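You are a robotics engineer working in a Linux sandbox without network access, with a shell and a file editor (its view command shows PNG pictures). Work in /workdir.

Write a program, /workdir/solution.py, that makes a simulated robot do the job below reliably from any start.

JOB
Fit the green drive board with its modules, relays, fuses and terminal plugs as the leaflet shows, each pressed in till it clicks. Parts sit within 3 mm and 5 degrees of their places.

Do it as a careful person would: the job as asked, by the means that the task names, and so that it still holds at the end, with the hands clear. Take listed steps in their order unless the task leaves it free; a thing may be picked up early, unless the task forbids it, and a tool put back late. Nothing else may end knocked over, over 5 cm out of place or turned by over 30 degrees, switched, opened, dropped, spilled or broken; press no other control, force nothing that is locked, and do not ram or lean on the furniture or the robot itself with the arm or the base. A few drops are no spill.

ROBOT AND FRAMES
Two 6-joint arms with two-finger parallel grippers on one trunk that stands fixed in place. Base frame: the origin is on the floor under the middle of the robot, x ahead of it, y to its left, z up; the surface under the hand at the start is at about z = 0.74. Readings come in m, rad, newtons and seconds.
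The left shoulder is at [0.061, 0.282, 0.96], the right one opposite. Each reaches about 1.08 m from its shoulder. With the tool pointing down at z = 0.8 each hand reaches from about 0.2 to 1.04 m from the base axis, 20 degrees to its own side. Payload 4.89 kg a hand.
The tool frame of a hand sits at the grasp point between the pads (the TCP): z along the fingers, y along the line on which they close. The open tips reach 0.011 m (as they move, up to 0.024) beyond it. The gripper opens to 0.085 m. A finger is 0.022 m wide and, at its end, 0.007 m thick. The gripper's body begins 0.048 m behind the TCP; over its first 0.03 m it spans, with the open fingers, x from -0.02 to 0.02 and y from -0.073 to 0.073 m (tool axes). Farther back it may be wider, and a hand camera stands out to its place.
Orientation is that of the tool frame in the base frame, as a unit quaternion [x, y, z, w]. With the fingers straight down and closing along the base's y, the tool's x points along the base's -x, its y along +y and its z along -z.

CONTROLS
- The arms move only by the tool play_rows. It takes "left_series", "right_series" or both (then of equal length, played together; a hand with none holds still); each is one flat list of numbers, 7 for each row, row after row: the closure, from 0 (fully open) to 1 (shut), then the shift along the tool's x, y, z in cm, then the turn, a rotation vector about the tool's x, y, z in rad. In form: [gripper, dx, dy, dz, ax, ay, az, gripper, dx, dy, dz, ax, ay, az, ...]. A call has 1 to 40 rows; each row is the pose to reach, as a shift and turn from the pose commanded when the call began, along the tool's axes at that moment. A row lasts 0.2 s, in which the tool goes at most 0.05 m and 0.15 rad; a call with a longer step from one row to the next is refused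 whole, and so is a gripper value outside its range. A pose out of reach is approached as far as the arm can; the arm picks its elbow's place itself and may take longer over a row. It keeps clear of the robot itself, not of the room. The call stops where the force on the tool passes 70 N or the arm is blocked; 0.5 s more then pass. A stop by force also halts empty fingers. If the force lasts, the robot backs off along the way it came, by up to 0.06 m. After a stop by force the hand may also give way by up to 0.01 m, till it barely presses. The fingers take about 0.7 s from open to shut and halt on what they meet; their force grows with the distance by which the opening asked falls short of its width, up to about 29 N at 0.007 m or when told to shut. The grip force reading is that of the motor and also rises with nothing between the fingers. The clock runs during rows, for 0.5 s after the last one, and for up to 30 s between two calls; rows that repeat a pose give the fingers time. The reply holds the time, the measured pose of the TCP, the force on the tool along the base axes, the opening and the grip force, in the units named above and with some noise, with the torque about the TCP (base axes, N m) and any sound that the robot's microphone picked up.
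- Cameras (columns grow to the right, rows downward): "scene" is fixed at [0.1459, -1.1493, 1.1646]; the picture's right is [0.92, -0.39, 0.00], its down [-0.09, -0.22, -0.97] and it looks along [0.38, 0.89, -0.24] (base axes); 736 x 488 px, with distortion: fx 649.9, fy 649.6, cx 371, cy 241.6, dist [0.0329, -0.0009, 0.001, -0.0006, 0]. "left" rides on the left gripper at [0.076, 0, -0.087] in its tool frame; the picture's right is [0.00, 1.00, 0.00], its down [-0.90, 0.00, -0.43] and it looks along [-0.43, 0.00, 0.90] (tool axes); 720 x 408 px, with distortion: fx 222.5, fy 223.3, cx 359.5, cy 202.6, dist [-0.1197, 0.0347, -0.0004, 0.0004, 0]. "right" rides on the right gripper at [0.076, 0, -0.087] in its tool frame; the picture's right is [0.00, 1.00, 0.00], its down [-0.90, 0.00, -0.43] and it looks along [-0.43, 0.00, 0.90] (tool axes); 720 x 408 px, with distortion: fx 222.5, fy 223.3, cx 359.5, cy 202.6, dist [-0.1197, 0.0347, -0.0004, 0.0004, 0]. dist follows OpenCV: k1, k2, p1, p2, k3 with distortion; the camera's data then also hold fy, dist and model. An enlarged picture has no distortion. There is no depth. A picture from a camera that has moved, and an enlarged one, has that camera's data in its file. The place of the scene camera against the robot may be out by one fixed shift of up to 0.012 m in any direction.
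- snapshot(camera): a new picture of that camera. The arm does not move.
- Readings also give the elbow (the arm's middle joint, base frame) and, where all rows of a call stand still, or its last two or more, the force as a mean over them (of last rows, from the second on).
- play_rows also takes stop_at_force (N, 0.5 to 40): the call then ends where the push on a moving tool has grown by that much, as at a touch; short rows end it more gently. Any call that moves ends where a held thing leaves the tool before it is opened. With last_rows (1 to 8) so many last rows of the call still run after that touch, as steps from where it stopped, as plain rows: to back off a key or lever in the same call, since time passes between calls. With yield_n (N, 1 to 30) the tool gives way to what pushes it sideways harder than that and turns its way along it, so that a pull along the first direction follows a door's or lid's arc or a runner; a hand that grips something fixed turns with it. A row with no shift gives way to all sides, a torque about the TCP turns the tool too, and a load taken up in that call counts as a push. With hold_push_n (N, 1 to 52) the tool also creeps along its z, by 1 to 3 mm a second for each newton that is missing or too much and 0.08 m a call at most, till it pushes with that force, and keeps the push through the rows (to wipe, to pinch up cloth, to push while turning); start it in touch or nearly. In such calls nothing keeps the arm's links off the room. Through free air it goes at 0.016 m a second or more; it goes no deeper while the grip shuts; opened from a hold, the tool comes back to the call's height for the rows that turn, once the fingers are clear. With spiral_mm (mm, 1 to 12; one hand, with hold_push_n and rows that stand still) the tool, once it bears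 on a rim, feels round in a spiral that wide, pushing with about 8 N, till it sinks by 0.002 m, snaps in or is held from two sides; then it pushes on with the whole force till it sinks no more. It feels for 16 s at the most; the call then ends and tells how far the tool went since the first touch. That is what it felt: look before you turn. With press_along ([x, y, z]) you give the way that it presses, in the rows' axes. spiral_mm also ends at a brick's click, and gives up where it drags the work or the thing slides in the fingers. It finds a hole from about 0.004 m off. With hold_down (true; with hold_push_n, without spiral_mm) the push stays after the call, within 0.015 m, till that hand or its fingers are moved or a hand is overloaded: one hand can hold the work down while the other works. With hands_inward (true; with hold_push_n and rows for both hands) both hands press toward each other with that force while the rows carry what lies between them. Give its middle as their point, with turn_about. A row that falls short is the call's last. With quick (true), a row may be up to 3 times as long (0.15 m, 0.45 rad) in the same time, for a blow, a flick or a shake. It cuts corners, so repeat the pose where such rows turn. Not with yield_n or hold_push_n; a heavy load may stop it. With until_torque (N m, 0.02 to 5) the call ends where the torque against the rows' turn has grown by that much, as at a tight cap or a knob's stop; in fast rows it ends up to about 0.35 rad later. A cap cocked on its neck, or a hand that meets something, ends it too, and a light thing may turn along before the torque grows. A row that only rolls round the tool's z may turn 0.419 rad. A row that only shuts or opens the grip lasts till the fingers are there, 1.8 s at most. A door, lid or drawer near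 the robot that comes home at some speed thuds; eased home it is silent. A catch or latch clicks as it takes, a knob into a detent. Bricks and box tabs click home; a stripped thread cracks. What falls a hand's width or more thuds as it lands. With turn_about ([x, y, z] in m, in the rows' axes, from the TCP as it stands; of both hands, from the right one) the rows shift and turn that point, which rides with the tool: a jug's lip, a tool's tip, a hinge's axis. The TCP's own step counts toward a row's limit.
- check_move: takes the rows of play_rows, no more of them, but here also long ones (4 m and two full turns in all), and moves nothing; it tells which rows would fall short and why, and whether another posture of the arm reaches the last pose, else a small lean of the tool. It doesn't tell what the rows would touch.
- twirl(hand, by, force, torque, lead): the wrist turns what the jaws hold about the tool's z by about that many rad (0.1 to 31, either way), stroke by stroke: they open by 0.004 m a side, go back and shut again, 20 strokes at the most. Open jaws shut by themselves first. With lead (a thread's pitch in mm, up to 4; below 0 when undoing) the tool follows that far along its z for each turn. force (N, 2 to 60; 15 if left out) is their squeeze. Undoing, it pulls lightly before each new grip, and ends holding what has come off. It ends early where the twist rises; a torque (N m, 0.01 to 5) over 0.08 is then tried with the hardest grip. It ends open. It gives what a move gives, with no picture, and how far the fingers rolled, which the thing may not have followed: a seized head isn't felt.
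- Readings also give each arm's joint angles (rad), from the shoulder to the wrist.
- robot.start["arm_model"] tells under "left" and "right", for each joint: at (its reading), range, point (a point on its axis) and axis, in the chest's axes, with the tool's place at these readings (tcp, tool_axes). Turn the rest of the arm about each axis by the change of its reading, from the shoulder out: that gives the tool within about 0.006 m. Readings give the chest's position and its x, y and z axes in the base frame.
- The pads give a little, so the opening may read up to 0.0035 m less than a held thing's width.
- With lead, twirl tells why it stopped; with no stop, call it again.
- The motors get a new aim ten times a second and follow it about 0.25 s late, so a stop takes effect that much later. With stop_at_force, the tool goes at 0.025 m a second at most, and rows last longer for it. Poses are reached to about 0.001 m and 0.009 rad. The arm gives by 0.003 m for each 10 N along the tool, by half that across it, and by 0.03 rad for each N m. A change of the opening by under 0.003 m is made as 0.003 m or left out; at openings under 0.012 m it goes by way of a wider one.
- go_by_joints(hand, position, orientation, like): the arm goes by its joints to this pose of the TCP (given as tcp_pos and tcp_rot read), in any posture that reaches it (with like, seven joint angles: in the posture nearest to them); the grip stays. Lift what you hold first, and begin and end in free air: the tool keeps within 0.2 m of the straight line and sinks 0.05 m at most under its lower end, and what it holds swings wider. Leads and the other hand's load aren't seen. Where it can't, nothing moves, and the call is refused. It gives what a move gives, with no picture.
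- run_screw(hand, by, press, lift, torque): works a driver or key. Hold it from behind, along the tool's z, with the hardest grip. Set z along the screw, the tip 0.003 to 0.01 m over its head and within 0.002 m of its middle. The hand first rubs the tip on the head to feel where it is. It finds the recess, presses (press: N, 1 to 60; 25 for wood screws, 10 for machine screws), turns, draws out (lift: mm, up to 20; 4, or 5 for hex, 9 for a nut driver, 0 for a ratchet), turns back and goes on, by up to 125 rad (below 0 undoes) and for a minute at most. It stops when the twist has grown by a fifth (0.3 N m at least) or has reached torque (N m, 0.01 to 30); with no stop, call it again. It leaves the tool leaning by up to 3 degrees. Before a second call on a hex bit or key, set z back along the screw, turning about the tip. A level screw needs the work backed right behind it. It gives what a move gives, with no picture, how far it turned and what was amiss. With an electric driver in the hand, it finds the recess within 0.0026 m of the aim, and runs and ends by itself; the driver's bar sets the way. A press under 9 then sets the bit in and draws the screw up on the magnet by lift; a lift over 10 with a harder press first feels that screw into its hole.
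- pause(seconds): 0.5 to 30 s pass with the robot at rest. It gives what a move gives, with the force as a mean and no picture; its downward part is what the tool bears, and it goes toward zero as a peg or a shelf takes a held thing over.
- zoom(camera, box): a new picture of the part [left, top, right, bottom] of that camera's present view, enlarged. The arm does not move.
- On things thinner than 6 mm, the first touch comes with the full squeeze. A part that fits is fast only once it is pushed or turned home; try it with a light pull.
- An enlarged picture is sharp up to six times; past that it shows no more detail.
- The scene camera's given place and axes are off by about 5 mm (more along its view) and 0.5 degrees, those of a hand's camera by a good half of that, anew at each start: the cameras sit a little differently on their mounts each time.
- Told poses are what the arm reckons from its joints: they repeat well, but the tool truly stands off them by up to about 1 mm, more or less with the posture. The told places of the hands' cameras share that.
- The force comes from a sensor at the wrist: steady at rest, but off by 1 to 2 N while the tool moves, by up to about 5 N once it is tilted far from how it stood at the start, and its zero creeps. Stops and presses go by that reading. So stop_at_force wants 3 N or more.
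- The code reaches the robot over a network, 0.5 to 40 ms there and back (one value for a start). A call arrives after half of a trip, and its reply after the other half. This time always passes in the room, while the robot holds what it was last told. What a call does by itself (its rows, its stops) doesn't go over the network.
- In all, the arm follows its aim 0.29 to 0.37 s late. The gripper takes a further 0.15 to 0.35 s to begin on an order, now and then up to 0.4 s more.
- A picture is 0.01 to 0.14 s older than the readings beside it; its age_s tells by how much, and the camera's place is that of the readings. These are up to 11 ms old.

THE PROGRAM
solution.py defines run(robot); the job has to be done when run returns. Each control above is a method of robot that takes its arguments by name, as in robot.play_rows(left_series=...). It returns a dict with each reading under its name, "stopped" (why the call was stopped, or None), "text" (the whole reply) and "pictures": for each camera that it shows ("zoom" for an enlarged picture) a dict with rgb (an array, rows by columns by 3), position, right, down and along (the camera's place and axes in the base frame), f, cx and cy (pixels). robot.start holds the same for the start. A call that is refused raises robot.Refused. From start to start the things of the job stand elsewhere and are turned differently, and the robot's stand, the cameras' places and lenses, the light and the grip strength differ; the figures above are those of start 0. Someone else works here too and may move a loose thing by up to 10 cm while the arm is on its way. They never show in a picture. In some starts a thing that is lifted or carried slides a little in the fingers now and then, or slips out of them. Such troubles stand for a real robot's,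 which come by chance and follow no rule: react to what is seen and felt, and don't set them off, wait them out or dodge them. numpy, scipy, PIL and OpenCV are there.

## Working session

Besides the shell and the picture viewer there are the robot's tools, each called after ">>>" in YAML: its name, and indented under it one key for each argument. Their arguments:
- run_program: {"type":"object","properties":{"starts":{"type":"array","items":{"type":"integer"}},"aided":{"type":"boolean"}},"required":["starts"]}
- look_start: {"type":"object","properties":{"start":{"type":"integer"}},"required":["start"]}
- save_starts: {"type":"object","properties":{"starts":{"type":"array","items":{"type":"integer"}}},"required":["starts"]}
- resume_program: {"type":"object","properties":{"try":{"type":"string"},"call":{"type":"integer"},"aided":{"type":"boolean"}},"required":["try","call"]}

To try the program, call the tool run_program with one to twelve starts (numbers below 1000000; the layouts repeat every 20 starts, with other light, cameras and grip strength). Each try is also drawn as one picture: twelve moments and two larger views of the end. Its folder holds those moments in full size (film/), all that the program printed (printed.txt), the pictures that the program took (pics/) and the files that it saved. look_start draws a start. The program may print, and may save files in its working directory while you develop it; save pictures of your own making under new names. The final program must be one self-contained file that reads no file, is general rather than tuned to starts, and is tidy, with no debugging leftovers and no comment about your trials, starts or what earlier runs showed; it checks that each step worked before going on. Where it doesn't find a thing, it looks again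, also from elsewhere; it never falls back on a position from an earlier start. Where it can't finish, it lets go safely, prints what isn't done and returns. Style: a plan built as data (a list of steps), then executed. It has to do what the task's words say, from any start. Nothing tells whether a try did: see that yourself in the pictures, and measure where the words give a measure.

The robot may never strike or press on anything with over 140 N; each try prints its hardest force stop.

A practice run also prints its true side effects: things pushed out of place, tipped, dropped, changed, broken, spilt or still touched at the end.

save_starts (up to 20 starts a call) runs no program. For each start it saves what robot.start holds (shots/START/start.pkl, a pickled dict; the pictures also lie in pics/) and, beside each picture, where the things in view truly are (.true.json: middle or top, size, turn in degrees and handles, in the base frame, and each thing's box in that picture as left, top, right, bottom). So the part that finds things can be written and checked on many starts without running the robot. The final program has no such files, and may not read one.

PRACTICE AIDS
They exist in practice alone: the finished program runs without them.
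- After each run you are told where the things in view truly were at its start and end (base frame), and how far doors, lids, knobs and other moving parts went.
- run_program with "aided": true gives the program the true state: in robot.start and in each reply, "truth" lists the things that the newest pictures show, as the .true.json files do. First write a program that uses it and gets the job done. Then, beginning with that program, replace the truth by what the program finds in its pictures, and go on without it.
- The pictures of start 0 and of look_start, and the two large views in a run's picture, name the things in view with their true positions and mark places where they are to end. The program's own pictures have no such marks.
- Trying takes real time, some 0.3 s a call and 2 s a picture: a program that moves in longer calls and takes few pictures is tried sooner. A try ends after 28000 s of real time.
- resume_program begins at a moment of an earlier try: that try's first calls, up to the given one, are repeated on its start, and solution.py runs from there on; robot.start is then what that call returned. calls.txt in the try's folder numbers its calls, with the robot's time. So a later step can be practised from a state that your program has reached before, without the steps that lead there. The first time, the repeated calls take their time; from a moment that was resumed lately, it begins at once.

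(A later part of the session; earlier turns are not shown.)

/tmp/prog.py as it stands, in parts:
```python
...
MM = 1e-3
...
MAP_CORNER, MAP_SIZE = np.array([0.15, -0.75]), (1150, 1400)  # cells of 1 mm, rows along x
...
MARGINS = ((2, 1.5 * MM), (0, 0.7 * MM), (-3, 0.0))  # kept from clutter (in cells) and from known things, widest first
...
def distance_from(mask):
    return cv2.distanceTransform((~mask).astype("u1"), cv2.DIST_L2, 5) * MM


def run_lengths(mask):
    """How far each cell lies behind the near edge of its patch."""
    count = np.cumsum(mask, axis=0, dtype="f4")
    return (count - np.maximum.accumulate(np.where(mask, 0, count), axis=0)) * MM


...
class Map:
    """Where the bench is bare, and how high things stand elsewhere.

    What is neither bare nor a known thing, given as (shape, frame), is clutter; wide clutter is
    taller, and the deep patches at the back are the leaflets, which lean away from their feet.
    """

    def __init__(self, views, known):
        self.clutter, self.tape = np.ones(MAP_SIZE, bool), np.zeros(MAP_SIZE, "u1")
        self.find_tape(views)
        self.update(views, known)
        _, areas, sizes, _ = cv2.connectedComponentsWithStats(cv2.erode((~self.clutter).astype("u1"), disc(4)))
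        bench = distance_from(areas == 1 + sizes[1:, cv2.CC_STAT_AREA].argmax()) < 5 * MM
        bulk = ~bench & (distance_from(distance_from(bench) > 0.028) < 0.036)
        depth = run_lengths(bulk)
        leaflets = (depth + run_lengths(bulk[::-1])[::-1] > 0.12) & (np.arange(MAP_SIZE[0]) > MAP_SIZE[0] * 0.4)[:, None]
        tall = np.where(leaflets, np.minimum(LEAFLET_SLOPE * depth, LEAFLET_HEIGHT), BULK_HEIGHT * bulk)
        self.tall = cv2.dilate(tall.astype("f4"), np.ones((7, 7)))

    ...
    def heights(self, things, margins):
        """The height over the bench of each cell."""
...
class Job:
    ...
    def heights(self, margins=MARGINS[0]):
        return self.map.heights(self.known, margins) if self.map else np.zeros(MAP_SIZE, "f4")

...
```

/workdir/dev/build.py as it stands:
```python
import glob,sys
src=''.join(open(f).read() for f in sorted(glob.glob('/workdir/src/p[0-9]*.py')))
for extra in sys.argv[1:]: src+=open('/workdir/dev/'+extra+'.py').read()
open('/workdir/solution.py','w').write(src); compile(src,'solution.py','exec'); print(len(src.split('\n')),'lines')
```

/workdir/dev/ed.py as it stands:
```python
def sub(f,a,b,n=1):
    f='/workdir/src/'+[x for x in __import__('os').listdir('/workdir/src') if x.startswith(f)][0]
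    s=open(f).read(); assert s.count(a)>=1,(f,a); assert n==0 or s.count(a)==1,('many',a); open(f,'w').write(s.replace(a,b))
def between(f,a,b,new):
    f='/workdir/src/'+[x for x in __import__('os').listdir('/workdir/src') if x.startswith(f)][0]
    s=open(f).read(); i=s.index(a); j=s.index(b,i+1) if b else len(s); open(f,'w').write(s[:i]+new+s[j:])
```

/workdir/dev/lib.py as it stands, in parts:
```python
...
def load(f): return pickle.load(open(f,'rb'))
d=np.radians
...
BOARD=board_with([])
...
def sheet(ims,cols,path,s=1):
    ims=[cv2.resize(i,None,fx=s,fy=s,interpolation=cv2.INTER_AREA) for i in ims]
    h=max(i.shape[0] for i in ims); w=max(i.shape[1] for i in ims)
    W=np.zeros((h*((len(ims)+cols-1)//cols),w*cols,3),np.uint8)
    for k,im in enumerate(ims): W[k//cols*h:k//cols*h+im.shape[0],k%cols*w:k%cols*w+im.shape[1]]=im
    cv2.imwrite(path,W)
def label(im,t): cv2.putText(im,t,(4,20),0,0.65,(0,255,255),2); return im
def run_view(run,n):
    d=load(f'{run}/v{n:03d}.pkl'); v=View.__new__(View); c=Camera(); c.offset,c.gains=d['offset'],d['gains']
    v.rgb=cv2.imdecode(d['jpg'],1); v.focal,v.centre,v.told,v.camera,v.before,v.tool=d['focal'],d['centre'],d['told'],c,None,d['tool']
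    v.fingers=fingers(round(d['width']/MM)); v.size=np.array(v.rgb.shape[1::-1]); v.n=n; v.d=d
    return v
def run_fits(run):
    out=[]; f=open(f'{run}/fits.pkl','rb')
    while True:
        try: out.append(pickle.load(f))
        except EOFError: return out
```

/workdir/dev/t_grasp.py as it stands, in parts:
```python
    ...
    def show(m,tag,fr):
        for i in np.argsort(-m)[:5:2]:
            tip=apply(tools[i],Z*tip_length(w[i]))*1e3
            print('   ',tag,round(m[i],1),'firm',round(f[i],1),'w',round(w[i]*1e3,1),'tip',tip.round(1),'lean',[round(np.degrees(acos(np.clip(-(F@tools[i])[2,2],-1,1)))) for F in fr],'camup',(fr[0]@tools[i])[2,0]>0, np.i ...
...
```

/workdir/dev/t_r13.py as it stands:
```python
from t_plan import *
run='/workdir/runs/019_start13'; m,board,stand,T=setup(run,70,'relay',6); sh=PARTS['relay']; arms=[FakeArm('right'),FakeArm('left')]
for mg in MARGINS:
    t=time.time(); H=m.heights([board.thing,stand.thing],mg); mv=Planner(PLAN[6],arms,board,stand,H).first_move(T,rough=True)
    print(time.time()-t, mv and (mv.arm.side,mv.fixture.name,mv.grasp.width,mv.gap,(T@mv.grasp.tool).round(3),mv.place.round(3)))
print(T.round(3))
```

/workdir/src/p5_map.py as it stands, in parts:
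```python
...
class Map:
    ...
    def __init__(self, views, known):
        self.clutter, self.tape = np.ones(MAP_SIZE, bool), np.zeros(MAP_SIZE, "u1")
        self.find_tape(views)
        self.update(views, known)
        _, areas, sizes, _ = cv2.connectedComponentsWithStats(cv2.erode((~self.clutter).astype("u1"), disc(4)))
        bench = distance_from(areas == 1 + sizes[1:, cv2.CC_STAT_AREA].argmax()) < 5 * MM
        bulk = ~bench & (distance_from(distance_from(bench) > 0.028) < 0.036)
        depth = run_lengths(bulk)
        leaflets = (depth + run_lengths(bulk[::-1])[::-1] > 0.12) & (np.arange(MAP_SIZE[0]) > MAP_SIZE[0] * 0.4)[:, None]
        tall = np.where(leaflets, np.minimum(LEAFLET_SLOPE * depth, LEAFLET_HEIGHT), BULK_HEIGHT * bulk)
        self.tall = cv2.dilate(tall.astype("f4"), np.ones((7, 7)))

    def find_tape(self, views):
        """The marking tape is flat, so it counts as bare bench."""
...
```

View /workdir/pics/show.png

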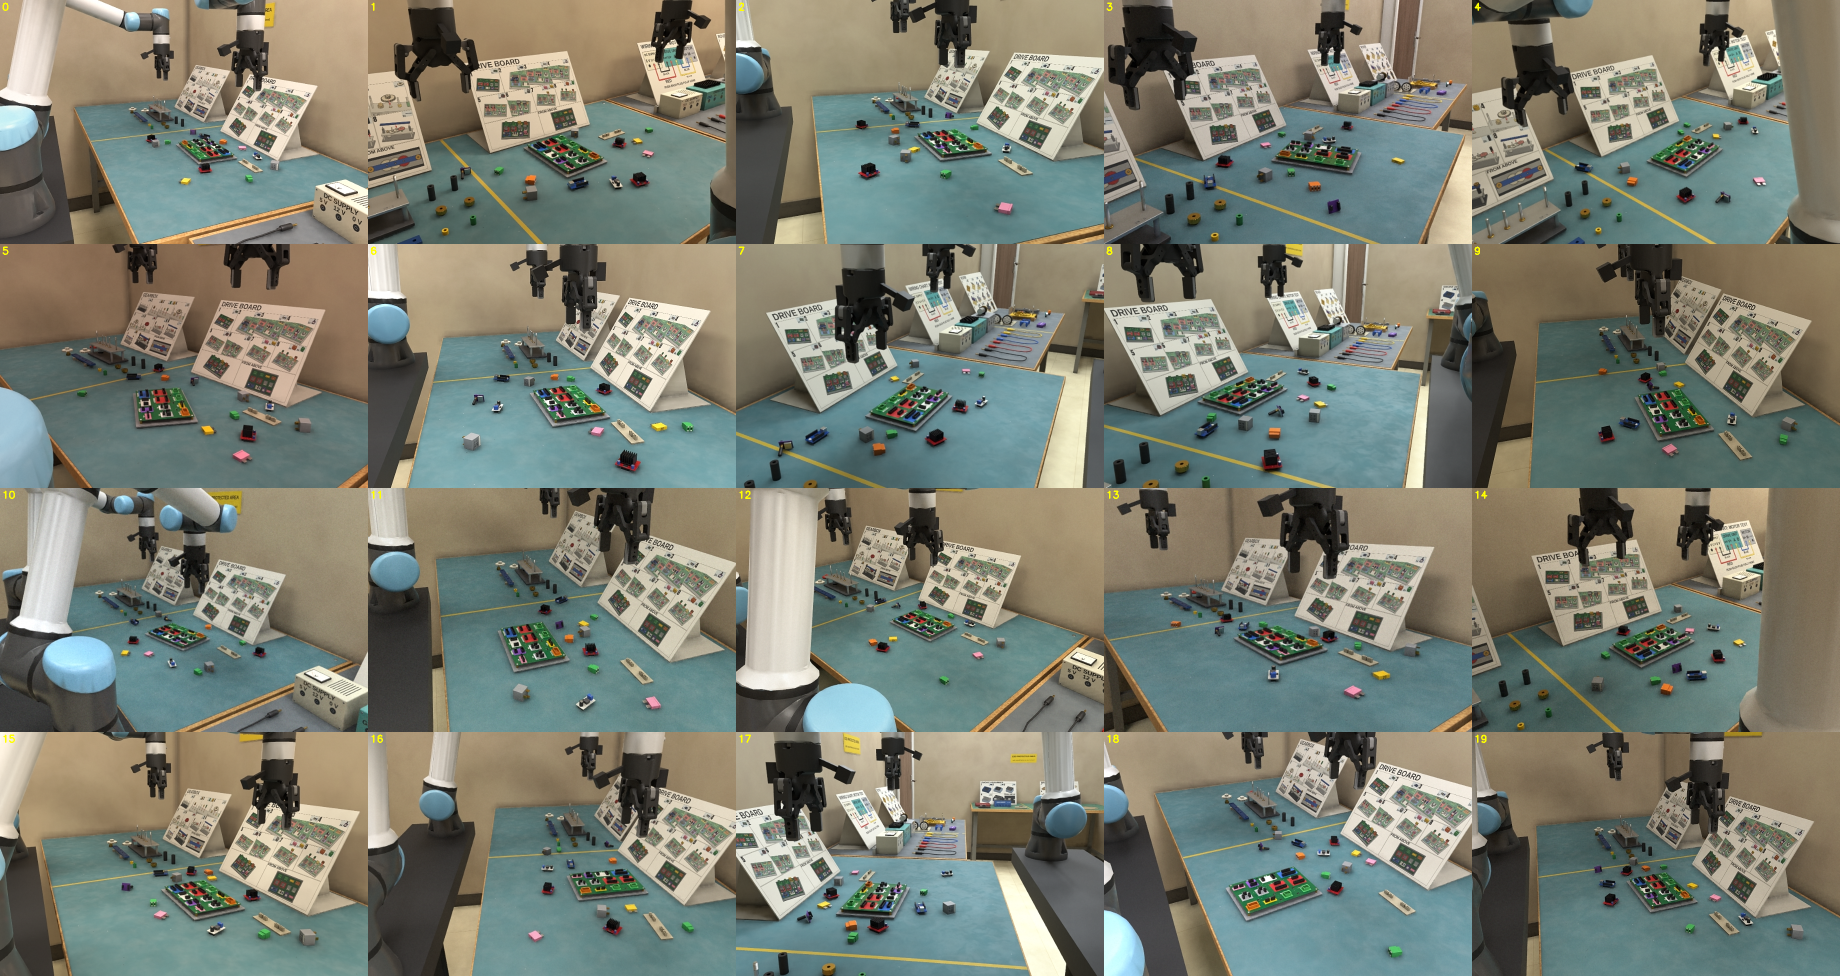

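View /workdir/pics/a.png

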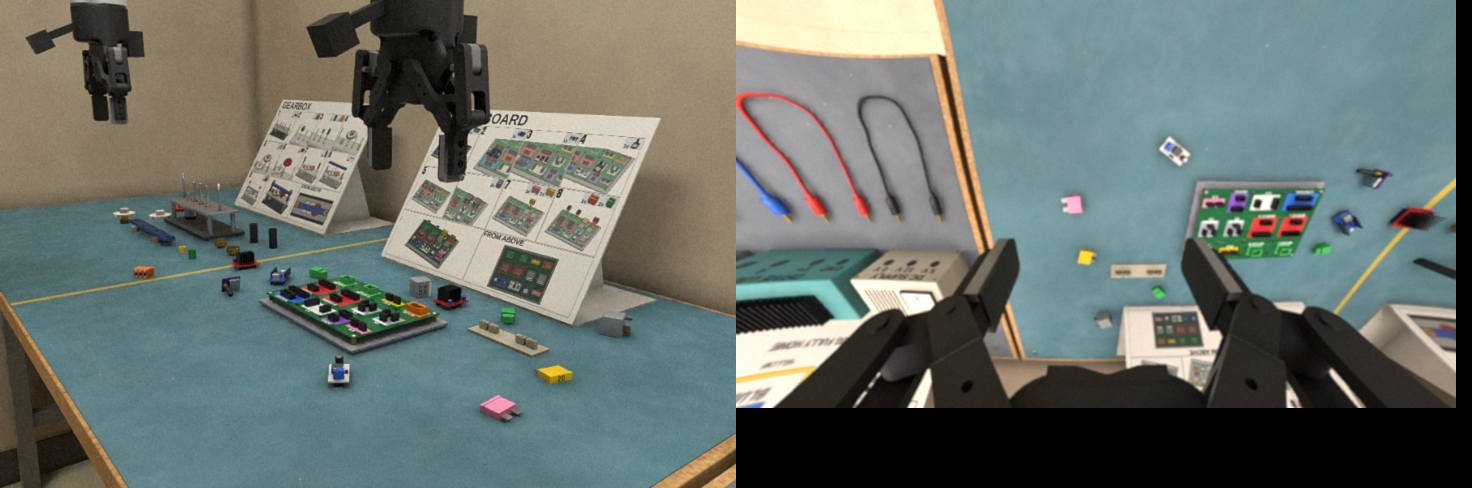

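```bash
cd /workdir/dev; python3 - <<'E'
from ed import *
sub('p5','''        leaflets = (depth + run_lengths(bulk[::-1])[::-1] > 0.12) & (np.arange(MAP_SIZE[0]) > MAP_SIZE[0] * 0.4)[:, None]
''','''        leaflets = (depth + run_lengths(bulk[::-1])[::-1] > 0.12) & (np.arange(MAP_SIZE[0]) > MAP_SIZE[0] * 0.4)[:, None]
        outline = cv2.boxPoints(cv2.minAreaRect(cv2.findNonZero(bench.astype("u1"))))
        beyond = distance_from(cv2.fillConvexPoly(np.zeros(MAP_SIZE, "u1"), outline.astype("i4"), 1) > 0)
        leaflets &= (beyond == 0) | (beyond > 0.12)
''')
E
python3 t_r13.py; python3 t_plan.py 019_start13 70 6;  cat t_tall.py
```

```text
0.49102067947387695 None
0.38553428649902344 None
0.38367128372192383 None
[[ 0.     0.91  -0.415  0.997]
 [ 0.     0.415  0.91  -0.297]
 [ 1.    -0.     0.     0.753]
 [ 0.     0.     0.     1.   ]]
8408 usable
right 2496 2116 0
left 0 0 0
None
from lib import *
run=glob.glob('/workdir/runs/'+sys.argv[1]+'*')[0]
V=[run_view(run,n) for n in range(1,7)]
last={}
for n in range(7,16):
    d=load(f'{run}/v{n:03d}.pkl'); last[d['side']]=d
for n in range(15,400):
    if os.path.exists(f'{run}/v{n:03d}.pkl'):
        d=load(f'{run}/v{n:03d}.pkl'); last[d['side']]=d
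for v in V: v.camera.offset,v.camera.gains=last[v.d['side']]['offset'],last[v.d['side']]['gains']
B=[T for ns,k,T,who in run_fits(run) if k=='board' and who=='calibrate'][-1]
M=Map(V,[(BOARD,B)]); H=M.heights([(BOARD,B)],MARGINS[0])
im=cv2.applyColorMap(np.clip(H/0.28*255,0,255).astype('u1'),cv2.COLORMAP_JET); im[(H==0)]=40; im[(M.tape>0)&(H==0)]=(0,120,120)
seen={}
for f in glob.glob(f'{run}/v*.pkl')[::5]:
    for t in load(f)['truth'] or []:
        if t['size'][2]>0.045: seen[t['name'],tuple(np.round(t['centre'],2))]=t
for t in seen.values():
    print(t['name'],t['centre'],t['size'],t['yaw'])
    c=np.array(t['centre'])+(rectangle(0,0,0,*np.array(t['size'][:2])*1e3)@turn(d_(t['yaw'])*Z).T if (d_:=np.radians) else 0)
    cv2.polylines(im,[np.array(cells(c))[::-1].T.astype('i4').copy()],True,(255,255,255),2)
for a in sys.argv[2:]:
    v=run_view(run,int(a)); P=apply(v.tool,gripper_points(85)); im[cells(P)]=(255,255,255); print(v.tool, v.d['side'])
cv2.imwrite('/workdir/pics/show.png',cv2.resize(im[::-1,::-1],None,fx=0.6,fy=0.6,interpolation=cv2.INTER_AREA))
```

View /workdir/pics/show.png

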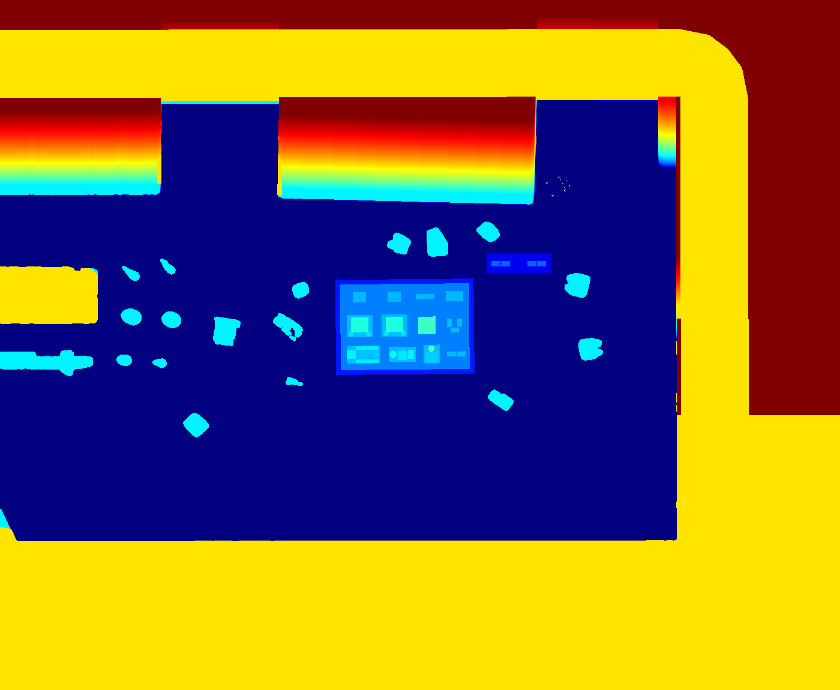

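```bash
cd /workdir/dev; python3 - <<'E'
from ed import *
between('p5','''        leaflets = (depth + run''','''        tall = np.where(''','''        feet = np.arange(MAP_SIZE[0])[:, None] * MM - depth
        leaflets = (depth + run_lengths(bulk[::-1])[::-1] > 0.12) & (feet > 0.4 * MAP_SIZE[0] * MM)
        leaflets = cv2.morphologyEx(leaflets.astype("u1"), cv2.MORPH_OPEN, np.ones((1, 61))) > 0
''')
sub('p5','''the deep patches at the back are the leaflets, which lean away from their feet.''','''the deep patches that begin on the bench are the leaflets, which lean away from their feet.''')
E
python3 t_r13.py; cat > t_tall2.py <<'E'
from lib import *
ims=[]
for run in sorted(glob.glob('/workdir/runs/01[679]_*'),key=lambda r:int(r.split('start')[1])):
    if run.endswith('017_start5'): continue
    V=[run_view(run,n) for n in range(1,7)]; last={}
    for n in range(7,18):
        d_=load(f'{run}/v{n:03d}.pkl'); last[d_['side']]=d_
    for v in V: v.camera.offset,v.camera.gains=last[v.d['side']]['offset'],last[v.d['side']]['gains']
    B=[T for ns,k,T,who in run_fits(run) if k=='board' and who=='calibrate'][-1]
    M=Map(V,[(BOARD,B)]); H=M.heights([(BOARD,B)],MARGINS[0])
    im=cv2.applyColorMap(np.clip(np.sqrt(H/0.28)*255,0,255).astype('u1'),cv2.COLORMAP_JET)
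    ims.append(label(cv2.resize(im[::-1,::-1],None,fx=0.25,fy=0.25,interpolation=cv2.INTER_AREA),run.split('start')[1]))
sheet(ims,5,'/workdir/pics/show.png')
E
python3 t_tall2.py
```

```text
0.6277050971984863 ('right', 'bench', np.float64(0.03715673379768911), 0.012, array([[-0.33 , -0.94 ,  0.089,  0.988],
       [-0.908,  0.342,  0.243, -0.28 ],
       [-0.259,  0.   , -0.966,  0.772],
       [ 0.   ,  0.   ,  0.   ,  1.   ]]), array([[ 0.   ,  0.643, -0.766,  0.783],
       [-0.   ,  0.766,  0.643, -0.226],
       [ 1.   ,  0.   ,  0.   ,  0.753],
       [ 0.   ,  0.   ,  0.   ,  1.   ]]))
0.16418886184692383 ('right', 'bench', np.float64(0.03715673379768911), 0.012, array([[-0.33 , -0.94 ,  0.089,  0.988],
       [-0.908,  0.342,  0.243, -0.28 ],
       [-0.259,  0.   , -0.966,  0.772],
       [ 0.   ,  0.   ,  0.   ,  1.   ]]), array([[ 0.   ,  0.643, -0.766,  0.783],
       [-0.   ,  0.766,  0.643, -0.226],
       [ 1.   ,  0.   ,  0.   ,  0.753],
       [ 0.   ,  0.   ,  0.   ,  1.   ]]))
0.16020822525024414 ('right', 'bench', np.float64(0.03715673379768911), 0.012, array([[-0.33 , -0.94 ,  0.089,  0.988],
       [-0.908,  0.342,  0.243, -0.28 ],
       [-0.259,  0.   , -0.966,  0.772],
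       [ 0.   ,  0.   ,  0.   ,  1.   ]]), array([[ 0.   ,  0.643, -0.766,  0.783],
       [-0.   ,  0.766,  0.643, -0.226],
       [ 1.   ,  0.   ,  0.   ,  0.753],
       [ 0.   ,  0.   ,  0.   ,  1.   ]]))
[[ 0.     0.91  -0.415  0.997]
 [ 0.     0.415  0.91  -0.297]
 [ 1.    -0.     0.     0.753]
 [ 0.     0.     0.     1.   ]]
```

View /workdir/pics/show.png

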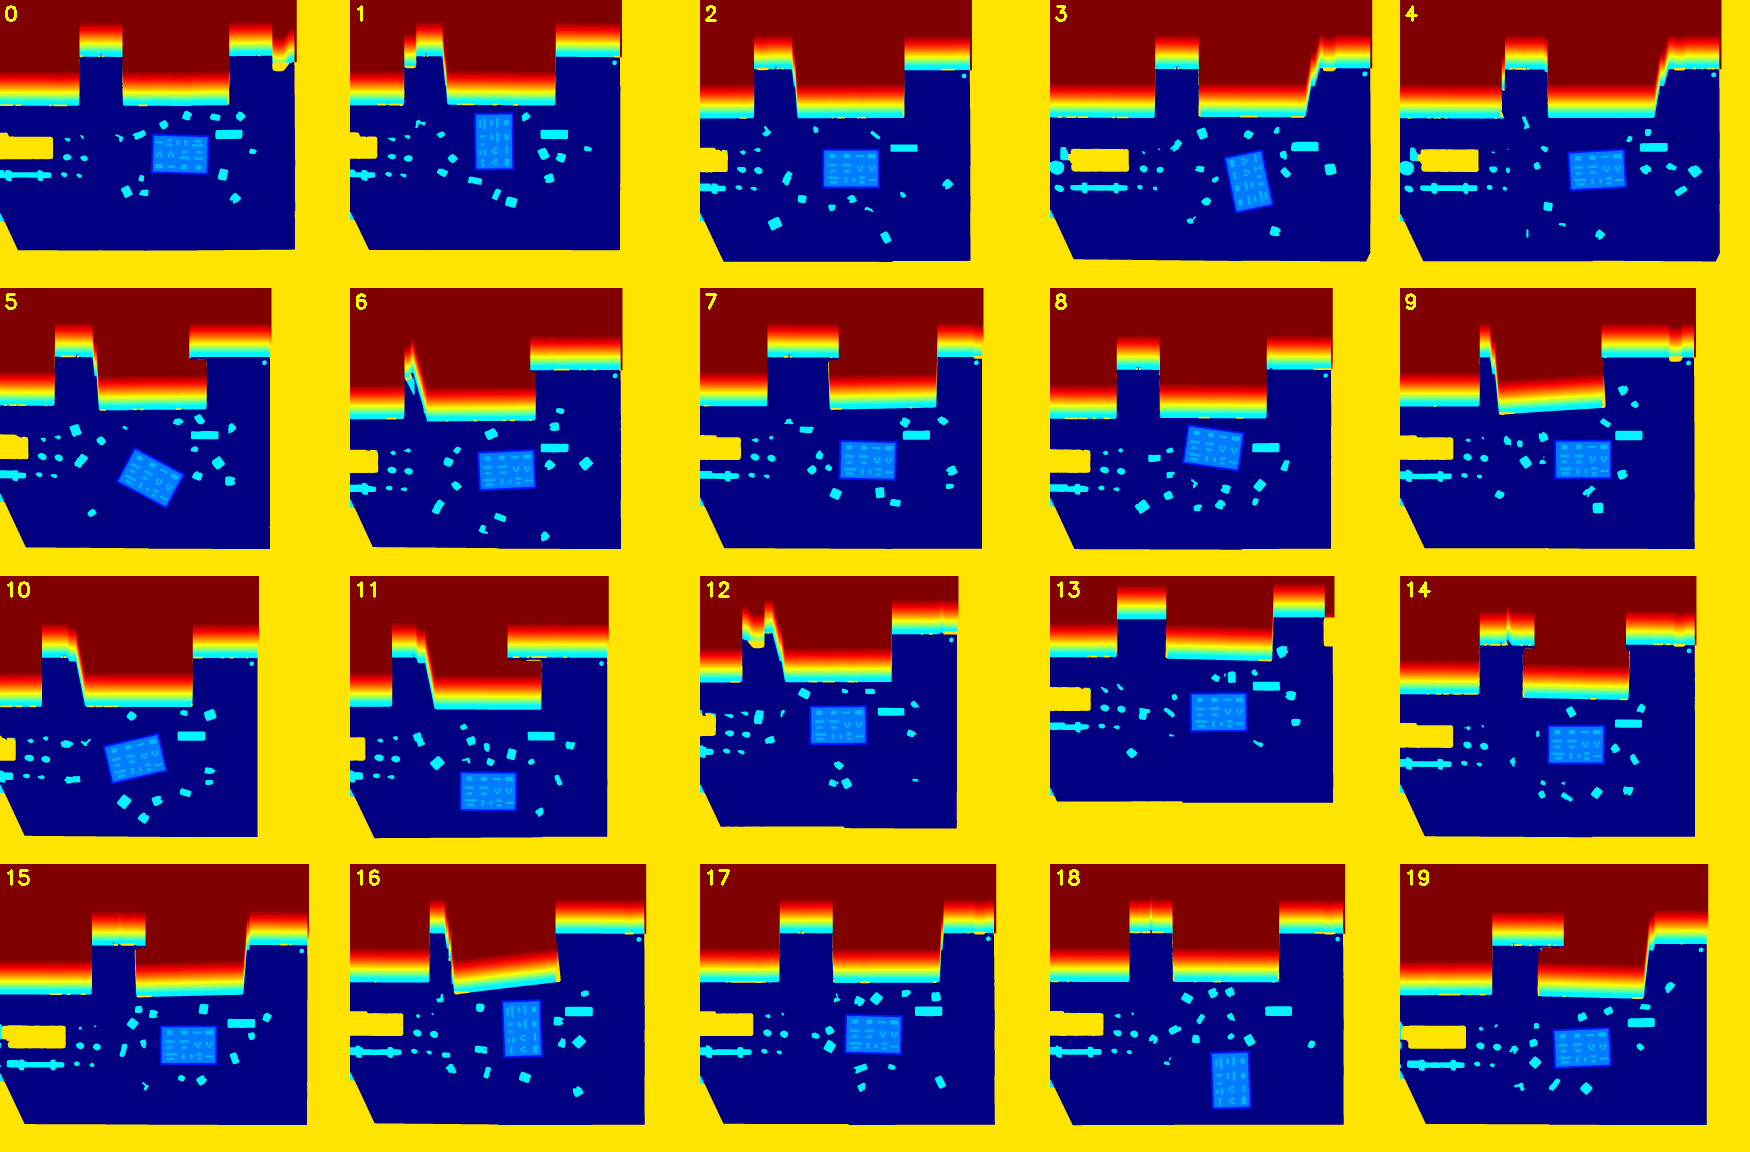

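```bash
cd /workdir; python3 dev/build.py debug
```

```text
1948 lines
```

>>> run_program:
  starts: [33,36,37,38,39,21,53,29]
  aided: true

```text
start 33: the program ran to its end; ended at 1894 s after 886 calls; force stops 0; side effects: none; picture: runs/020_start33/film.png
truly, at the start (base frame, m): drive board middle [0.755, -0.025, 0.754], turned -90.0 degrees; bridge module middle [0.746, 0.272, 0.753], turned 170.0 degrees; bridge module middle [0.894, -0.079, 0.753], turned 3.0 degrees; controller module middle [0.754, 0.167, 0.749], turned 48.0 degrees; converter module middle [0.632, -0.182, 0.75], turned -125.0 degrees; radio module middle [0.668, 0.155, 0.749], turned -97.0 degrees; grey relay middle [0.891, -0.015, 0.753], turned 75.0 degrees; grey relay middle [0.99, -0.281, 0.753], turned -65.0 degrees; yellow fuse middle [0.824, -0.311, 0.744], turned -13.0 degrees; pink fuse middle [0.718, -0.335, 0.744], turned -173.0 degrees; green terminal plug middle [0.815, 0.147, 0.747], turned -162.0 degrees; green terminal plug middle [0.912, -0.17, 0.747], turned 133.0 degrees; orange terminal plug middle [0.591, 0.322, 0.747], turned -47.0 degrees; green axle collar middle [0.695, 0.38, 0.749], turned -90.0 degrees; yellow axle collar middle [0.7, 0.44, 0.744], turned -90.0 degrees; brass thumb nut middle [0.765, 0.36, 0.747], turned -90.0 degrees
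truly, at the end (base frame, m): drive board middle [0.755, -0.025, 0.754], turned -89.0 degrees; bridge module middle [0.756, 0.05, 0.773], turned -90.0 degrees; bridge module middle [0.757, -0.008, 0.773], turned -89.0 degrees; controller module middle [0.708, 0.045, 0.769], turned -90.0 degrees; converter module middle [0.709, -0.02, 0.769], turned -90.0 degrees; radio module middle [0.709, -0.069, 0.778], turned -90.0 degrees; grey relay middle [0.757, -0.062, 0.776], turned -90.0 degrees; grey relay middle [0.758, -0.108, 0.776], turned -90.0 degrees; yellow fuse middle [0.805, -0.058, 0.774], turned 91.0 degrees; pink fuse middle [0.71, -0.11, 0.774], turned 91.0 degrees; green terminal plug middle [0.805, -0.007, 0.771], turned 90.0 degrees; green terminal plug middle [0.804, 0.051, 0.772], turned -89.0 degrees; orange terminal plug middle [0.806, -0.107, 0.771], turned -90.0 degrees; blue bearing bridge middle [0.695, 0.595, 0.755], turned -90.0 degrees; bridge rest middle [0.695, 0.595, 0.746], turned -90.0 degrees
controller module: the part does not go into its place in the board
fitted: controller module
fitted: converter module
fitted: radio module
bridge module L: the part does not go into its place in the board
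bridge module L: the part does not go into its place in the board
fitted: bridge module L
fitted: bridge module R
fitted: relay K1
fitted: relay K2
fitted: pink fuse (4 A)
fitted: yellow fuse (20 A)
fitted: orange plug (12 V IN)
green plug (MOTOR L): the part does not go into its place in the board
fitted: green plug (MOTOR L)
green plug (MOTOR R): the part does not go into its place in the board
green plug (MOTOR R): the part does not go into its place in the board
fitted: green plug (MOTOR R)
calls 886 views 220 sim 1894 cpu 207

start 36: the program ran to its end; ended at 1874 s after 869 calls; force stops 0; side effects: none; picture: runs/020_start36/film.png
truly, at the start (base frame, m): drive board middle [0.64, -0.039, 0.754], turned -178.0 degrees; bridge module middle [0.587, -0.264, 0.753], turned -46.0 degrees; bridge module middle [0.448, -0.051, 0.753], turned 69.0 degrees; controller module middle [0.556, 0.124, 0.749], turned 85.0 degrees; converter module middle [0.465, 0.098, 0.75], turned 164.0 degrees; radio module middle [0.762, 0.289, 0.749], turned 5.0 degrees; grey relay middle [0.478, 0.243, 0.753], turned -142.0 degrees; grey relay middle [0.583, -0.197, 0.753], turned -16.0 degrees; yellow fuse middle [0.672, -0.185, 0.744], turned 179.0 degrees; pink fuse middle [0.391, -0.26, 0.744], turned -61.0 degrees; green terminal plug middle [0.535, 0.264, 0.747], turned 178.0 degrees; green terminal plug middle [0.782, -0.288, 0.747], turned -173.0 degrees; orange terminal plug middle [0.724, 0.129, 0.747], turned 87.0 degrees; fuse stand middle [0.71, -0.265, 0.747], turned -90.0 degrees; black post sleeve middle [0.7, 0.315, 0.759], turned -90.0 degrees; black post sleeve middle [0.69, 0.375, 0.759], turned -90.0 degrees
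truly, at the end (base frame, m): drive board middle [0.641, -0.039, 0.754], turned -178.0 degrees; bridge module middle [0.716, -0.038, 0.773], turned -178.0 degrees; bridge module middle [0.658, -0.041, 0.773], turned -178.0 degrees; controller module middle [0.709, 0.009, 0.769], turned -178.0 degrees; converter module middle [0.644, 0.007, 0.769], turned -178.0 degrees; radio module middle [0.595, 0.005, 0.778], turned -178.0 degrees; grey relay middle [0.604, -0.043, 0.776], turned -178.0 degrees; grey relay middle [0.558, -0.045, 0.776], turned -178.0 degrees; yellow fuse middle [0.608, -0.091, 0.774], turned -178.0 degrees; pink fuse middle [0.554, 0.003, 0.774], turned 2.0 degrees; green terminal plug middle [0.659, -0.089, 0.771], turned 2.0 degrees; green terminal plug middle [0.717, -0.086, 0.771], turned -178.0 degrees; orange terminal plug middle [0.56, -0.092, 0.771], turned 2.0 degrees; blue bearing bridge middle [0.545, 0.545, 0.755], turned -90.0 degrees; bridge rest middle [0.545, 0.545, 0.746], turned -90.0 degrees; black banana plug middle [0.578, -0.615, 0.747], turned -90.0 degrees
fitted: controller module
fitted: converter module
radio module: the part does not go into its place in the board
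fitted: radio module
fitted: bridge module L
bridge module R: the part does not go into its place in the board
bridge module R: the part does not go into its place in the board
bridge module R: the part slipped out of the fingers
fitted: bridge module R
fitted: relay K1
fitted: relay K2
fitted: pink fuse (4 A)
yellow fuse (20 A): the part slipped out of the fingers
fitted: yellow fuse (20 A)
fitted: orange plug (12 V IN)
fitted: green plug (MOTOR L)
fitted: green plug (MOTOR R)
calls 869 views 222 sim 1874 cpu 210

start 37: the program ran to its end; ended at 1449 s after 670 calls; force stops 0; side effects: none; picture: runs/020_start37/film.png
truly, at the start (base frame, m): drive board middle [0.617, -0.044, 0.754], turned -91.0 degrees; bridge module middle [0.569, 0.129, 0.753], turned -30.0 degrees; bridge module middle [0.761, -0.056, 0.753], turned 140.0 degrees; controller module middle [0.482, 0.006, 0.749], turned -73.0 degrees; converter module middle [0.425, -0.311, 0.75], turned 26.0 degrees; radio module middle [0.764, 0.106, 0.749], turned 23.0 degrees; grey relay middle [0.407, 0.002, 0.753], turned -55.0 degrees; grey relay middle [0.781, -0.175, 0.753], turned -85.0 degrees; yellow fuse middle [0.75, 0.014, 0.744], turned 62.0 degrees; pink fuse middle [0.769, -0.294, 0.744], turned -84.0 degrees; green terminal plug middle [0.611, 0.187, 0.747], turned -4.0 degrees; green terminal plug middle [0.487, -0.117, 0.747], turned 163.0 degrees; orange terminal plug middle [0.635, 0.131, 0.747], turned -64.0 degrees; green axle collar middle [0.545, 0.33, 0.749], turned -90.0 degrees; fuse stand middle [0.71, -0.265, 0.747], turned -90.0 degrees; brass thumb nut middle [0.615, 0.31, 0.747], turned -90.0 degrees
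truly, at the end (base frame, m): drive board middle [0.617, -0.044, 0.754], turned -91.0 degrees; bridge module middle [0.621, 0.031, 0.773], turned -91.0 degrees; bridge module middle [0.62, -0.027, 0.773], turned -91.0 degrees; controller module middle [0.573, 0.027, 0.769], turned -92.0 degrees; converter module middle [0.571, -0.038, 0.769], turned -91.0 degrees; radio module middle [0.57, -0.087, 0.778], turned -91.0 degrees; grey relay middle [0.618, -0.081, 0.776], turned -92.0 degrees; grey relay middle [0.617, -0.127, 0.776], turned -92.0 degrees; yellow fuse middle [0.666, -0.079, 0.774], turned 89.0 degrees; pink fuse middle [0.569, -0.128, 0.774], turned 89.0 degrees; green terminal plug middle [0.668, -0.029, 0.771], turned -91.0 degrees; green terminal plug middle [0.669, 0.029, 0.771], turned -91.0 degrees; orange terminal plug middle [0.665, -0.128, 0.771], turned -91.0 degrees; blue bearing bridge middle [0.545, 0.545, 0.755], turned -90.0 degrees; bridge rest middle [0.545, 0.545, 0.746], turned -90.0 degrees; black banana plug middle [0.578, -0.616, 0.747], turned -90.0 degrees
fitted: controller module
fitted: converter module
fitted: radio module
bridge module L: the part does not go into its place in the board
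fitted: bridge module L
fitted: bridge module R
fitted: relay K1
fitted: relay K2
fitted: pink fuse (4 A)
fitted: yellow fuse (20 A)
fitted: orange plug (12 V IN)
fitted: green plug (MOTOR L)
fitted: green plug (MOTOR R)
calls 670 views 173 sim 1449 cpu 148

start 38: the program ran to its end; ended at 1541 s after 729 calls; force stops 0; side effects: none; picture: runs/020_start38/film.png
truly, at the start (base frame, m): drive board middle [0.434, -0.073, 0.754], turned -178.0 degrees; bridge module middle [0.761, 0.099, 0.753], turned 60.0 degrees; bridge module middle [0.593, -0.148, 0.753], turned -151.0 degrees; controller module middle [0.637, 0.147, 0.749], turned 117.0 degrees; converter module middle [0.678, 0.045, 0.75], turned 147.0 degrees; radio module middle [0.512, 0.178, 0.749], turned -8.0 degrees; grey relay middle [0.592, 0.235, 0.753], turned 152.0 degrees; grey relay middle [0.684, -0.076, 0.753], turned -147.0 degrees; yellow fuse middle [0.784, -0.005, 0.744], turned -155.0 degrees; pink fuse middle [0.785, -0.072, 0.744], turned 116.0 degrees; green terminal plug middle [0.608, -0.074, 0.747], turned 40.0 degrees; green terminal plug middle [0.576, -0.397, 0.747], turned -106.0 degrees; orange terminal plug middle [0.599, 0.065, 0.747], turned -93.0 degrees; green axle collar middle [0.545, 0.33, 0.749], turned -90.0 degrees; brass thumb nut middle [0.615, 0.31, 0.747], turned -90.0 degrees; fuse stand middle [0.71, -0.265, 0.747], turned -90.0 degrees
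truly, at the end (base frame, m): drive board middle [0.434, -0.073, 0.754], turned -178.0 degrees; bridge module middle [0.451, -0.075, 0.773], turned -178.0 degrees; bridge module middle [0.509, -0.073, 0.773], turned -178.0 degrees; controller module middle [0.502, -0.025, 0.769], turned -178.0 degrees; converter module middle [0.438, -0.028, 0.769], turned -178.0 degrees; radio module middle [0.389, -0.029, 0.778], turned -178.0 degrees; grey relay middle [0.351, -0.078, 0.776], turned -178.0 degrees; grey relay middle [0.397, -0.077, 0.776], turned -178.0 degrees; yellow fuse middle [0.402, -0.125, 0.774], turned -178.0 degrees; pink fuse middle [0.348, -0.03, 0.774], turned -178.0 degrees; green terminal plug middle [0.511, -0.121, 0.771], turned 2.0 degrees; green terminal plug middle [0.453, -0.123, 0.771], turned 2.0 degrees; orange terminal plug middle [0.353, -0.126, 0.771], turned 2.0 degrees; blue bearing bridge middle [0.545, 0.545, 0.755], turned -90.0 degrees; bridge rest middle [0.545, 0.545, 0.746], turned -90.0 degrees; black banana plug middle [0.578, -0.616, 0.747], turned -90.0 degrees
fitted: controller module
fitted: converter module
fitted: radio module
fitted: bridge module L
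fitted: bridge module R
fitted: relay K1
fitted: relay K2
fitted: pink fuse (4 A)
fitted: yellow fuse (20 A)
fitted: orange plug (12 V IN)
green plug (MOTOR L): the part does not go into its place in the board
fitted: green plug (MOTOR L)
fitted: green plug (MOTOR R)
calls 729 views 185 sim 1541 cpu 171

start 39: the program ran to its end; ended at 1618 s after 756 calls; force stops 0; side effects: none; picture: runs/020_start39/film.png
truly, at the start (base frame, m): drive board middle [0.564, -0.078, 0.754], turned -88.0 degrees; bridge module middle [0.503, 0.107, 0.753], turned -132.0 degrees; bridge module middle [0.399, -0.095, 0.753], turned 47.0 degrees; controller module middle [0.414, 0.03, 0.749], turned -37.0 degrees; converter module middle [0.72, -0.329, 0.75], turned 84.0 degrees; radio module middle [0.405, 0.173, 0.749], turned 104.0 degrees; grey relay middle [0.552, 0.194, 0.753], turned 136.0 degrees; grey relay middle [0.797, -0.425, 0.753], turned 148.0 degrees; yellow fuse middle [0.686, -0.079, 0.744], turned -67.0 degrees; pink fuse middle [0.706, -0.186, 0.744], turned 114.0 degrees; green terminal plug middle [0.649, 0.104, 0.747], turned -84.0 degrees; green terminal plug middle [0.562, -0.313, 0.747], turned -50.0 degrees; orange terminal plug middle [0.581, 0.116, 0.747], turned -73.0 degrees; fuse stand middle [0.66, -0.315, 0.747], turned -90.0 degrees; leaflet middle [0.858, -0.116, 0.873], turned -92.0 degrees; brass thumb nut middle [0.565, 0.26, 0.747], turned -90.0 degrees
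truly, at the end (base frame, m): drive board middle [0.564, -0.078, 0.754], turned -88.0 degrees; bridge module middle [0.563, -0.004, 0.773], turned -88.0 degrees; bridge module middle [0.565, -0.061, 0.773], turned -87.0 degrees; controller module middle [0.515, -0.01, 0.769], turned -88.0 degrees; converter module middle [0.518, -0.075, 0.769], turned -88.0 degrees; radio module middle [0.52, -0.125, 0.778], turned -88.0 degrees; grey relay middle [0.57, -0.161, 0.776], turned -88.0 degrees; grey relay middle [0.568, -0.115, 0.776], turned -87.0 degrees; yellow fuse middle [0.615, -0.11, 0.774], turned 92.0 degrees; pink fuse middle [0.522, -0.166, 0.774], turned 92.0 degrees; green terminal plug middle [0.611, -0.002, 0.771], turned 92.0 degrees; green terminal plug middle [0.613, -0.06, 0.771], turned 93.0 degrees; orange terminal plug middle [0.617, -0.159, 0.771], turned -88.0 degrees; blue bearing bridge middle [0.495, 0.495, 0.755], turned -90.0 degrees; black banana plug middle [0.528, -0.666, 0.747], turned -90.0 degrees; bridge rest middle [0.495, 0.495, 0.746], turned -90.0 degrees
fitted: controller module
fitted: converter module
fitted: radio module
bridge module L: the part does not go into its place in the board
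fitted: bridge module L
fitted: bridge module R
fitted: relay K1
fitted: relay K2
fitted: pink fuse (4 A)
fitted: yellow fuse (20 A)
fitted: orange plug (12 V IN)
fitted: green plug (MOTOR L)
fitted: green plug (MOTOR R)
calls 756 views 192 sim 1618 cpu 162

start 21: the program ran to its end; ended at 2027 s after 960 calls; force stops 0; side effects: none; picture: runs/020_start21/film.png
truly, at the start (base frame, m): drive board middle [0.733, 0.073, 0.754], turned -179.0 degrees; bridge module middle [0.49, 0.005, 0.753], turned -104.0 degrees; bridge module middle [0.683, -0.122, 0.753], turned -153.0 degrees; controller module middle [0.574, 0.149, 0.749], turned -100.0 degrees; converter module middle [0.52, 0.063, 0.75], turned -24.0 degrees; radio module middle [0.796, 0.367, 0.749], turned 157.0 degrees; grey relay middle [0.605, 0.279, 0.753], turned 68.0 degrees; grey relay middle [0.83, -0.05, 0.753], turned 137.0 degrees; yellow fuse middle [0.669, -0.19, 0.744], turned -20.0 degrees; pink fuse middle [0.584, -0.144, 0.744], turned 19.0 degrees; green terminal plug middle [0.758, 0.284, 0.747], turned -150.0 degrees; green terminal plug middle [0.702, -0.298, 0.747], turned 166.0 degrees; orange terminal plug middle [0.664, 0.239, 0.747], turned -46.0 degrees; green axle collar middle [0.595, 0.43, 0.749], turned -90.0 degrees; brass thumb nut middle [0.665, 0.41, 0.747], turned -90.0 degrees; yellow axle collar middle [0.6, 0.49, 0.744], turned -90.0 degrees
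truly, at the end (base frame, m): drive board middle [0.733, 0.073, 0.754], turned -179.0 degrees; bridge module middle [0.808, 0.072, 0.773], turned -179.0 degrees; bridge module middle [0.75, 0.071, 0.773], turned -179.0 degrees; controller module middle [0.803, 0.12, 0.769], turned -179.0 degrees; converter module middle [0.738, 0.119, 0.769], turned -179.0 degrees; radio module middle [0.689, 0.118, 0.778], turned -179.0 degrees; grey relay middle [0.65, 0.07, 0.776], turned -179.0 degrees; grey relay middle [0.696, 0.071, 0.776], turned -179.0 degrees; yellow fuse middle [0.7, 0.023, 0.774], turned -179.0 degrees; pink fuse middle [0.648, 0.118, 0.774], turned -179.0 degrees; green terminal plug middle [0.809, 0.024, 0.771], turned 1.0 degrees; green terminal plug middle [0.751, 0.023, 0.771], turned -179.0 degrees; orange terminal plug middle [0.651, 0.022, 0.771], turned 1.0 degrees; blue bearing bridge middle [0.595, 0.645, 0.755], turned -90.0 degrees; bridge rest middle [0.595, 0.645, 0.746], turned -90.0 degrees; yellow axle collar middle [0.6, 0.49, 0.744], turned -90.0 degrees
fitted: controller module
fitted: converter module
radio module: the part does not go into its place in the board
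radio module: the part does not go into its place in the board
radio module: the part does not go into its place in the board
radio module: the part does not go into its place in the board
radio module: the part does not go into its place in the board
fitted: radio module
fitted: bridge module L
bridge module R: the part does not go into its place in the board
fitted: bridge module R
fitted: relay K1
fitted: relay K2
fitted: pink fuse (4 A)
yellow fuse (20 A): the fingers did not close on the part as expected
fitted: yellow fuse (20 A)
fitted: orange plug (12 V IN)
fitted: green plug (MOTOR L)
fitted: green plug (MOTOR R)
calls 960 views 253 sim 2028 cpu 240

start 53: the program ran to its end; ended at 2115 s after 973 calls; force stops 0; side effects: none; picture: runs/020_start53/film.png
truly, at the start (base frame, m): drive board middle [0.755, -0.024, 0.754], turned -90.0 degrees; bridge module middle [0.746, 0.273, 0.753], turned 170.0 degrees; bridge module middle [0.894, -0.078, 0.753], turned 3.0 degrees; controller module middle [0.754, 0.167, 0.749], turned 48.0 degrees; converter module middle [0.632, -0.182, 0.75], turned -125.0 degrees; radio module middle [0.668, 0.156, 0.749], turned -97.0 degrees; grey relay middle [0.891, -0.014, 0.753], turned 75.0 degrees; grey relay middle [0.99, -0.281, 0.753], turned -65.0 degrees; yellow fuse middle [0.824, -0.31, 0.744], turned -13.0 degrees; pink fuse middle [0.718, -0.335, 0.744], turned -173.0 degrees; green terminal plug middle [0.815, 0.148, 0.747], turned -162.0 degrees; green terminal plug middle [0.912, -0.17, 0.747], turned 133.0 degrees; orange terminal plug middle [0.591, 0.322, 0.747], turned -47.0 degrees; green axle collar middle [0.695, 0.38, 0.749], turned -90.0 degrees; brass thumb nut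 middle [0.765, 0.36, 0.747], turned -90.0 degrees; yellow axle collar middle [0.7, 0.44, 0.744], turned -90.0 degrees
truly, at the end (base frame, m): drive board middle [0.755, -0.024, 0.754], turned -90.0 degrees; bridge module middle [0.757, -0.007, 0.773], turned -90.0 degrees; bridge module middle [0.756, 0.051, 0.773], turned -90.0 degrees; controller module middle [0.709, 0.045, 0.769], turned -89.0 degrees; converter module middle [0.709, -0.02, 0.769], turned -89.0 degrees; radio module middle [0.71, -0.069, 0.778], turned -90.0 degrees; grey relay middle [0.757, -0.061, 0.776], turned -90.0 degrees; grey relay middle [0.758, -0.107, 0.776], turned -90.0 degrees; yellow fuse middle [0.805, -0.058, 0.774], turned 90.0 degrees; pink fuse middle [0.71, -0.11, 0.774], turned 90.0 degrees; green terminal plug middle [0.805, -0.007, 0.771], turned 90.0 degrees; green terminal plug middle [0.804, 0.051, 0.771], turned -89.0 degrees; orange terminal plug middle [0.806, -0.107, 0.771], turned -90.0 degrees; blue bearing bridge middle [0.695, 0.595, 0.755], turned -90.0 degrees; bridge rest middle [0.695, 0.595, 0.746], turned -90.0 degrees
controller module: the part does not go into its place in the board
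fitted: controller module
converter module: the part does not go into its place in the board
converter module: the part does not go into its place in the board
converter module: the part does not go into its place in the board
converter module: the part does not go into its place in the board
fitted: converter module
fitted: radio module
fitted: bridge module L
fitted: bridge module R
fitted: relay K1
fitted: relay K2
pink fuse (4 A): the part does not go into its place in the fuse stand
fitted: pink fuse (4 A)
yellow fuse (20 A): the fingers did not close on the part as expected
fitted: yellow fuse (20 A)
fitted: orange plug (12 V IN)
fitted: green plug (MOTOR L)
fitted: green plug (MOTOR R)
calls 973 views 248 sim 2115 cpu 237

start 29: the program ran to its end; ended at 1784 s after 853 calls; force stops 0; side effects: none; picture: runs/020_start29/film.png
truly, at the start (base frame, m): drive board middle [0.614, -0.083, 0.754], turned -90.0 degrees; bridge module middle [0.603, 0.145, 0.753], turned -144.0 degrees; bridge module middle [0.419, -0.141, 0.753], turned -87.0 degrees; controller module middle [0.487, -0.105, 0.749], turned -44.0 degrees; converter module middle [0.758, -0.171, 0.75], turned 55.0 degrees; radio module middle [0.612, 0.082, 0.749], turned 7.0 degrees; grey relay middle [0.688, 0.219, 0.753], turned 2.0 degrees; grey relay middle [0.886, -0.245, 0.753], turned -64.0 degrees; yellow fuse middle [0.706, 0.078, 0.744], turned -67.0 degrees; pink fuse middle [0.554, -0.241, 0.744], turned -160.0 degrees; green terminal plug middle [0.676, 0.17, 0.747], turned 91.0 degrees; green terminal plug middle [0.833, -0.288, 0.747], turned 135.0 degrees; orange terminal plug middle [0.474, 0.251, 0.747], turned -116.0 degrees; brass thumb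 nut middle [0.615, 0.31, 0.747], turned -90.0 degrees; green axle collar middle [0.545, 0.33, 0.749], turned -90.0 degrees; black post sleeve middle [0.7, 0.315, 0.759], turned -90.0 degrees
truly, at the end (base frame, m): drive board middle [0.614, -0.083, 0.754], turned -90.0 degrees; bridge module middle [0.616, -0.066, 0.773], turned -90.0 degrees; bridge module middle [0.616, -0.008, 0.773], turned -90.0 degrees; controller module middle [0.568, -0.012, 0.769], turned -90.0 degrees; converter module middle [0.568, -0.078, 0.769], turned -90.0 degrees; radio module middle [0.568, -0.126, 0.778], turned -90.0 degrees; grey relay middle [0.616, -0.166, 0.776], turned -90.0 degrees; grey relay middle [0.616, -0.12, 0.776], turned -90.0 degrees; yellow fuse middle [0.664, -0.116, 0.774], turned 90.0 degrees; pink fuse middle [0.568, -0.167, 0.774], turned -90.0 degrees; green terminal plug middle [0.664, -0.007, 0.771], turned 90.0 degrees; green terminal plug middle [0.664, -0.066, 0.771], turned -90.0 degrees; orange terminal plug middle [0.664, -0.165, 0.772], turned 90.0 degrees; blue bearing bridge middle [0.545, 0.545, 0.755], turned -90.0 degrees; bridge rest middle [0.545, 0.545, 0.746], turned -90.0 degrees; black banana plug middle [0.578, -0.616, 0.747], turned -90.0 degrees
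fitted: controller module
converter module: the part does not go into its place in the board
converter module: the part does not go into its place in the board
fitted: converter module
fitted: radio module
fitted: bridge module L
fitted: bridge module R
fitted: relay K1
fitted: relay K2
fitted: pink fuse (4 A)
fitted: yellow fuse (20 A)
orange plug (12 V IN): the part does not go into its place in the board
fitted: orange plug (12 V IN)
green plug (MOTOR L): the part does not go into its place in the board
fitted: green plug (MOTOR L)
fitted: green plug (MOTOR R)
calls 853 views 219 sim 1784 cpu 196
```

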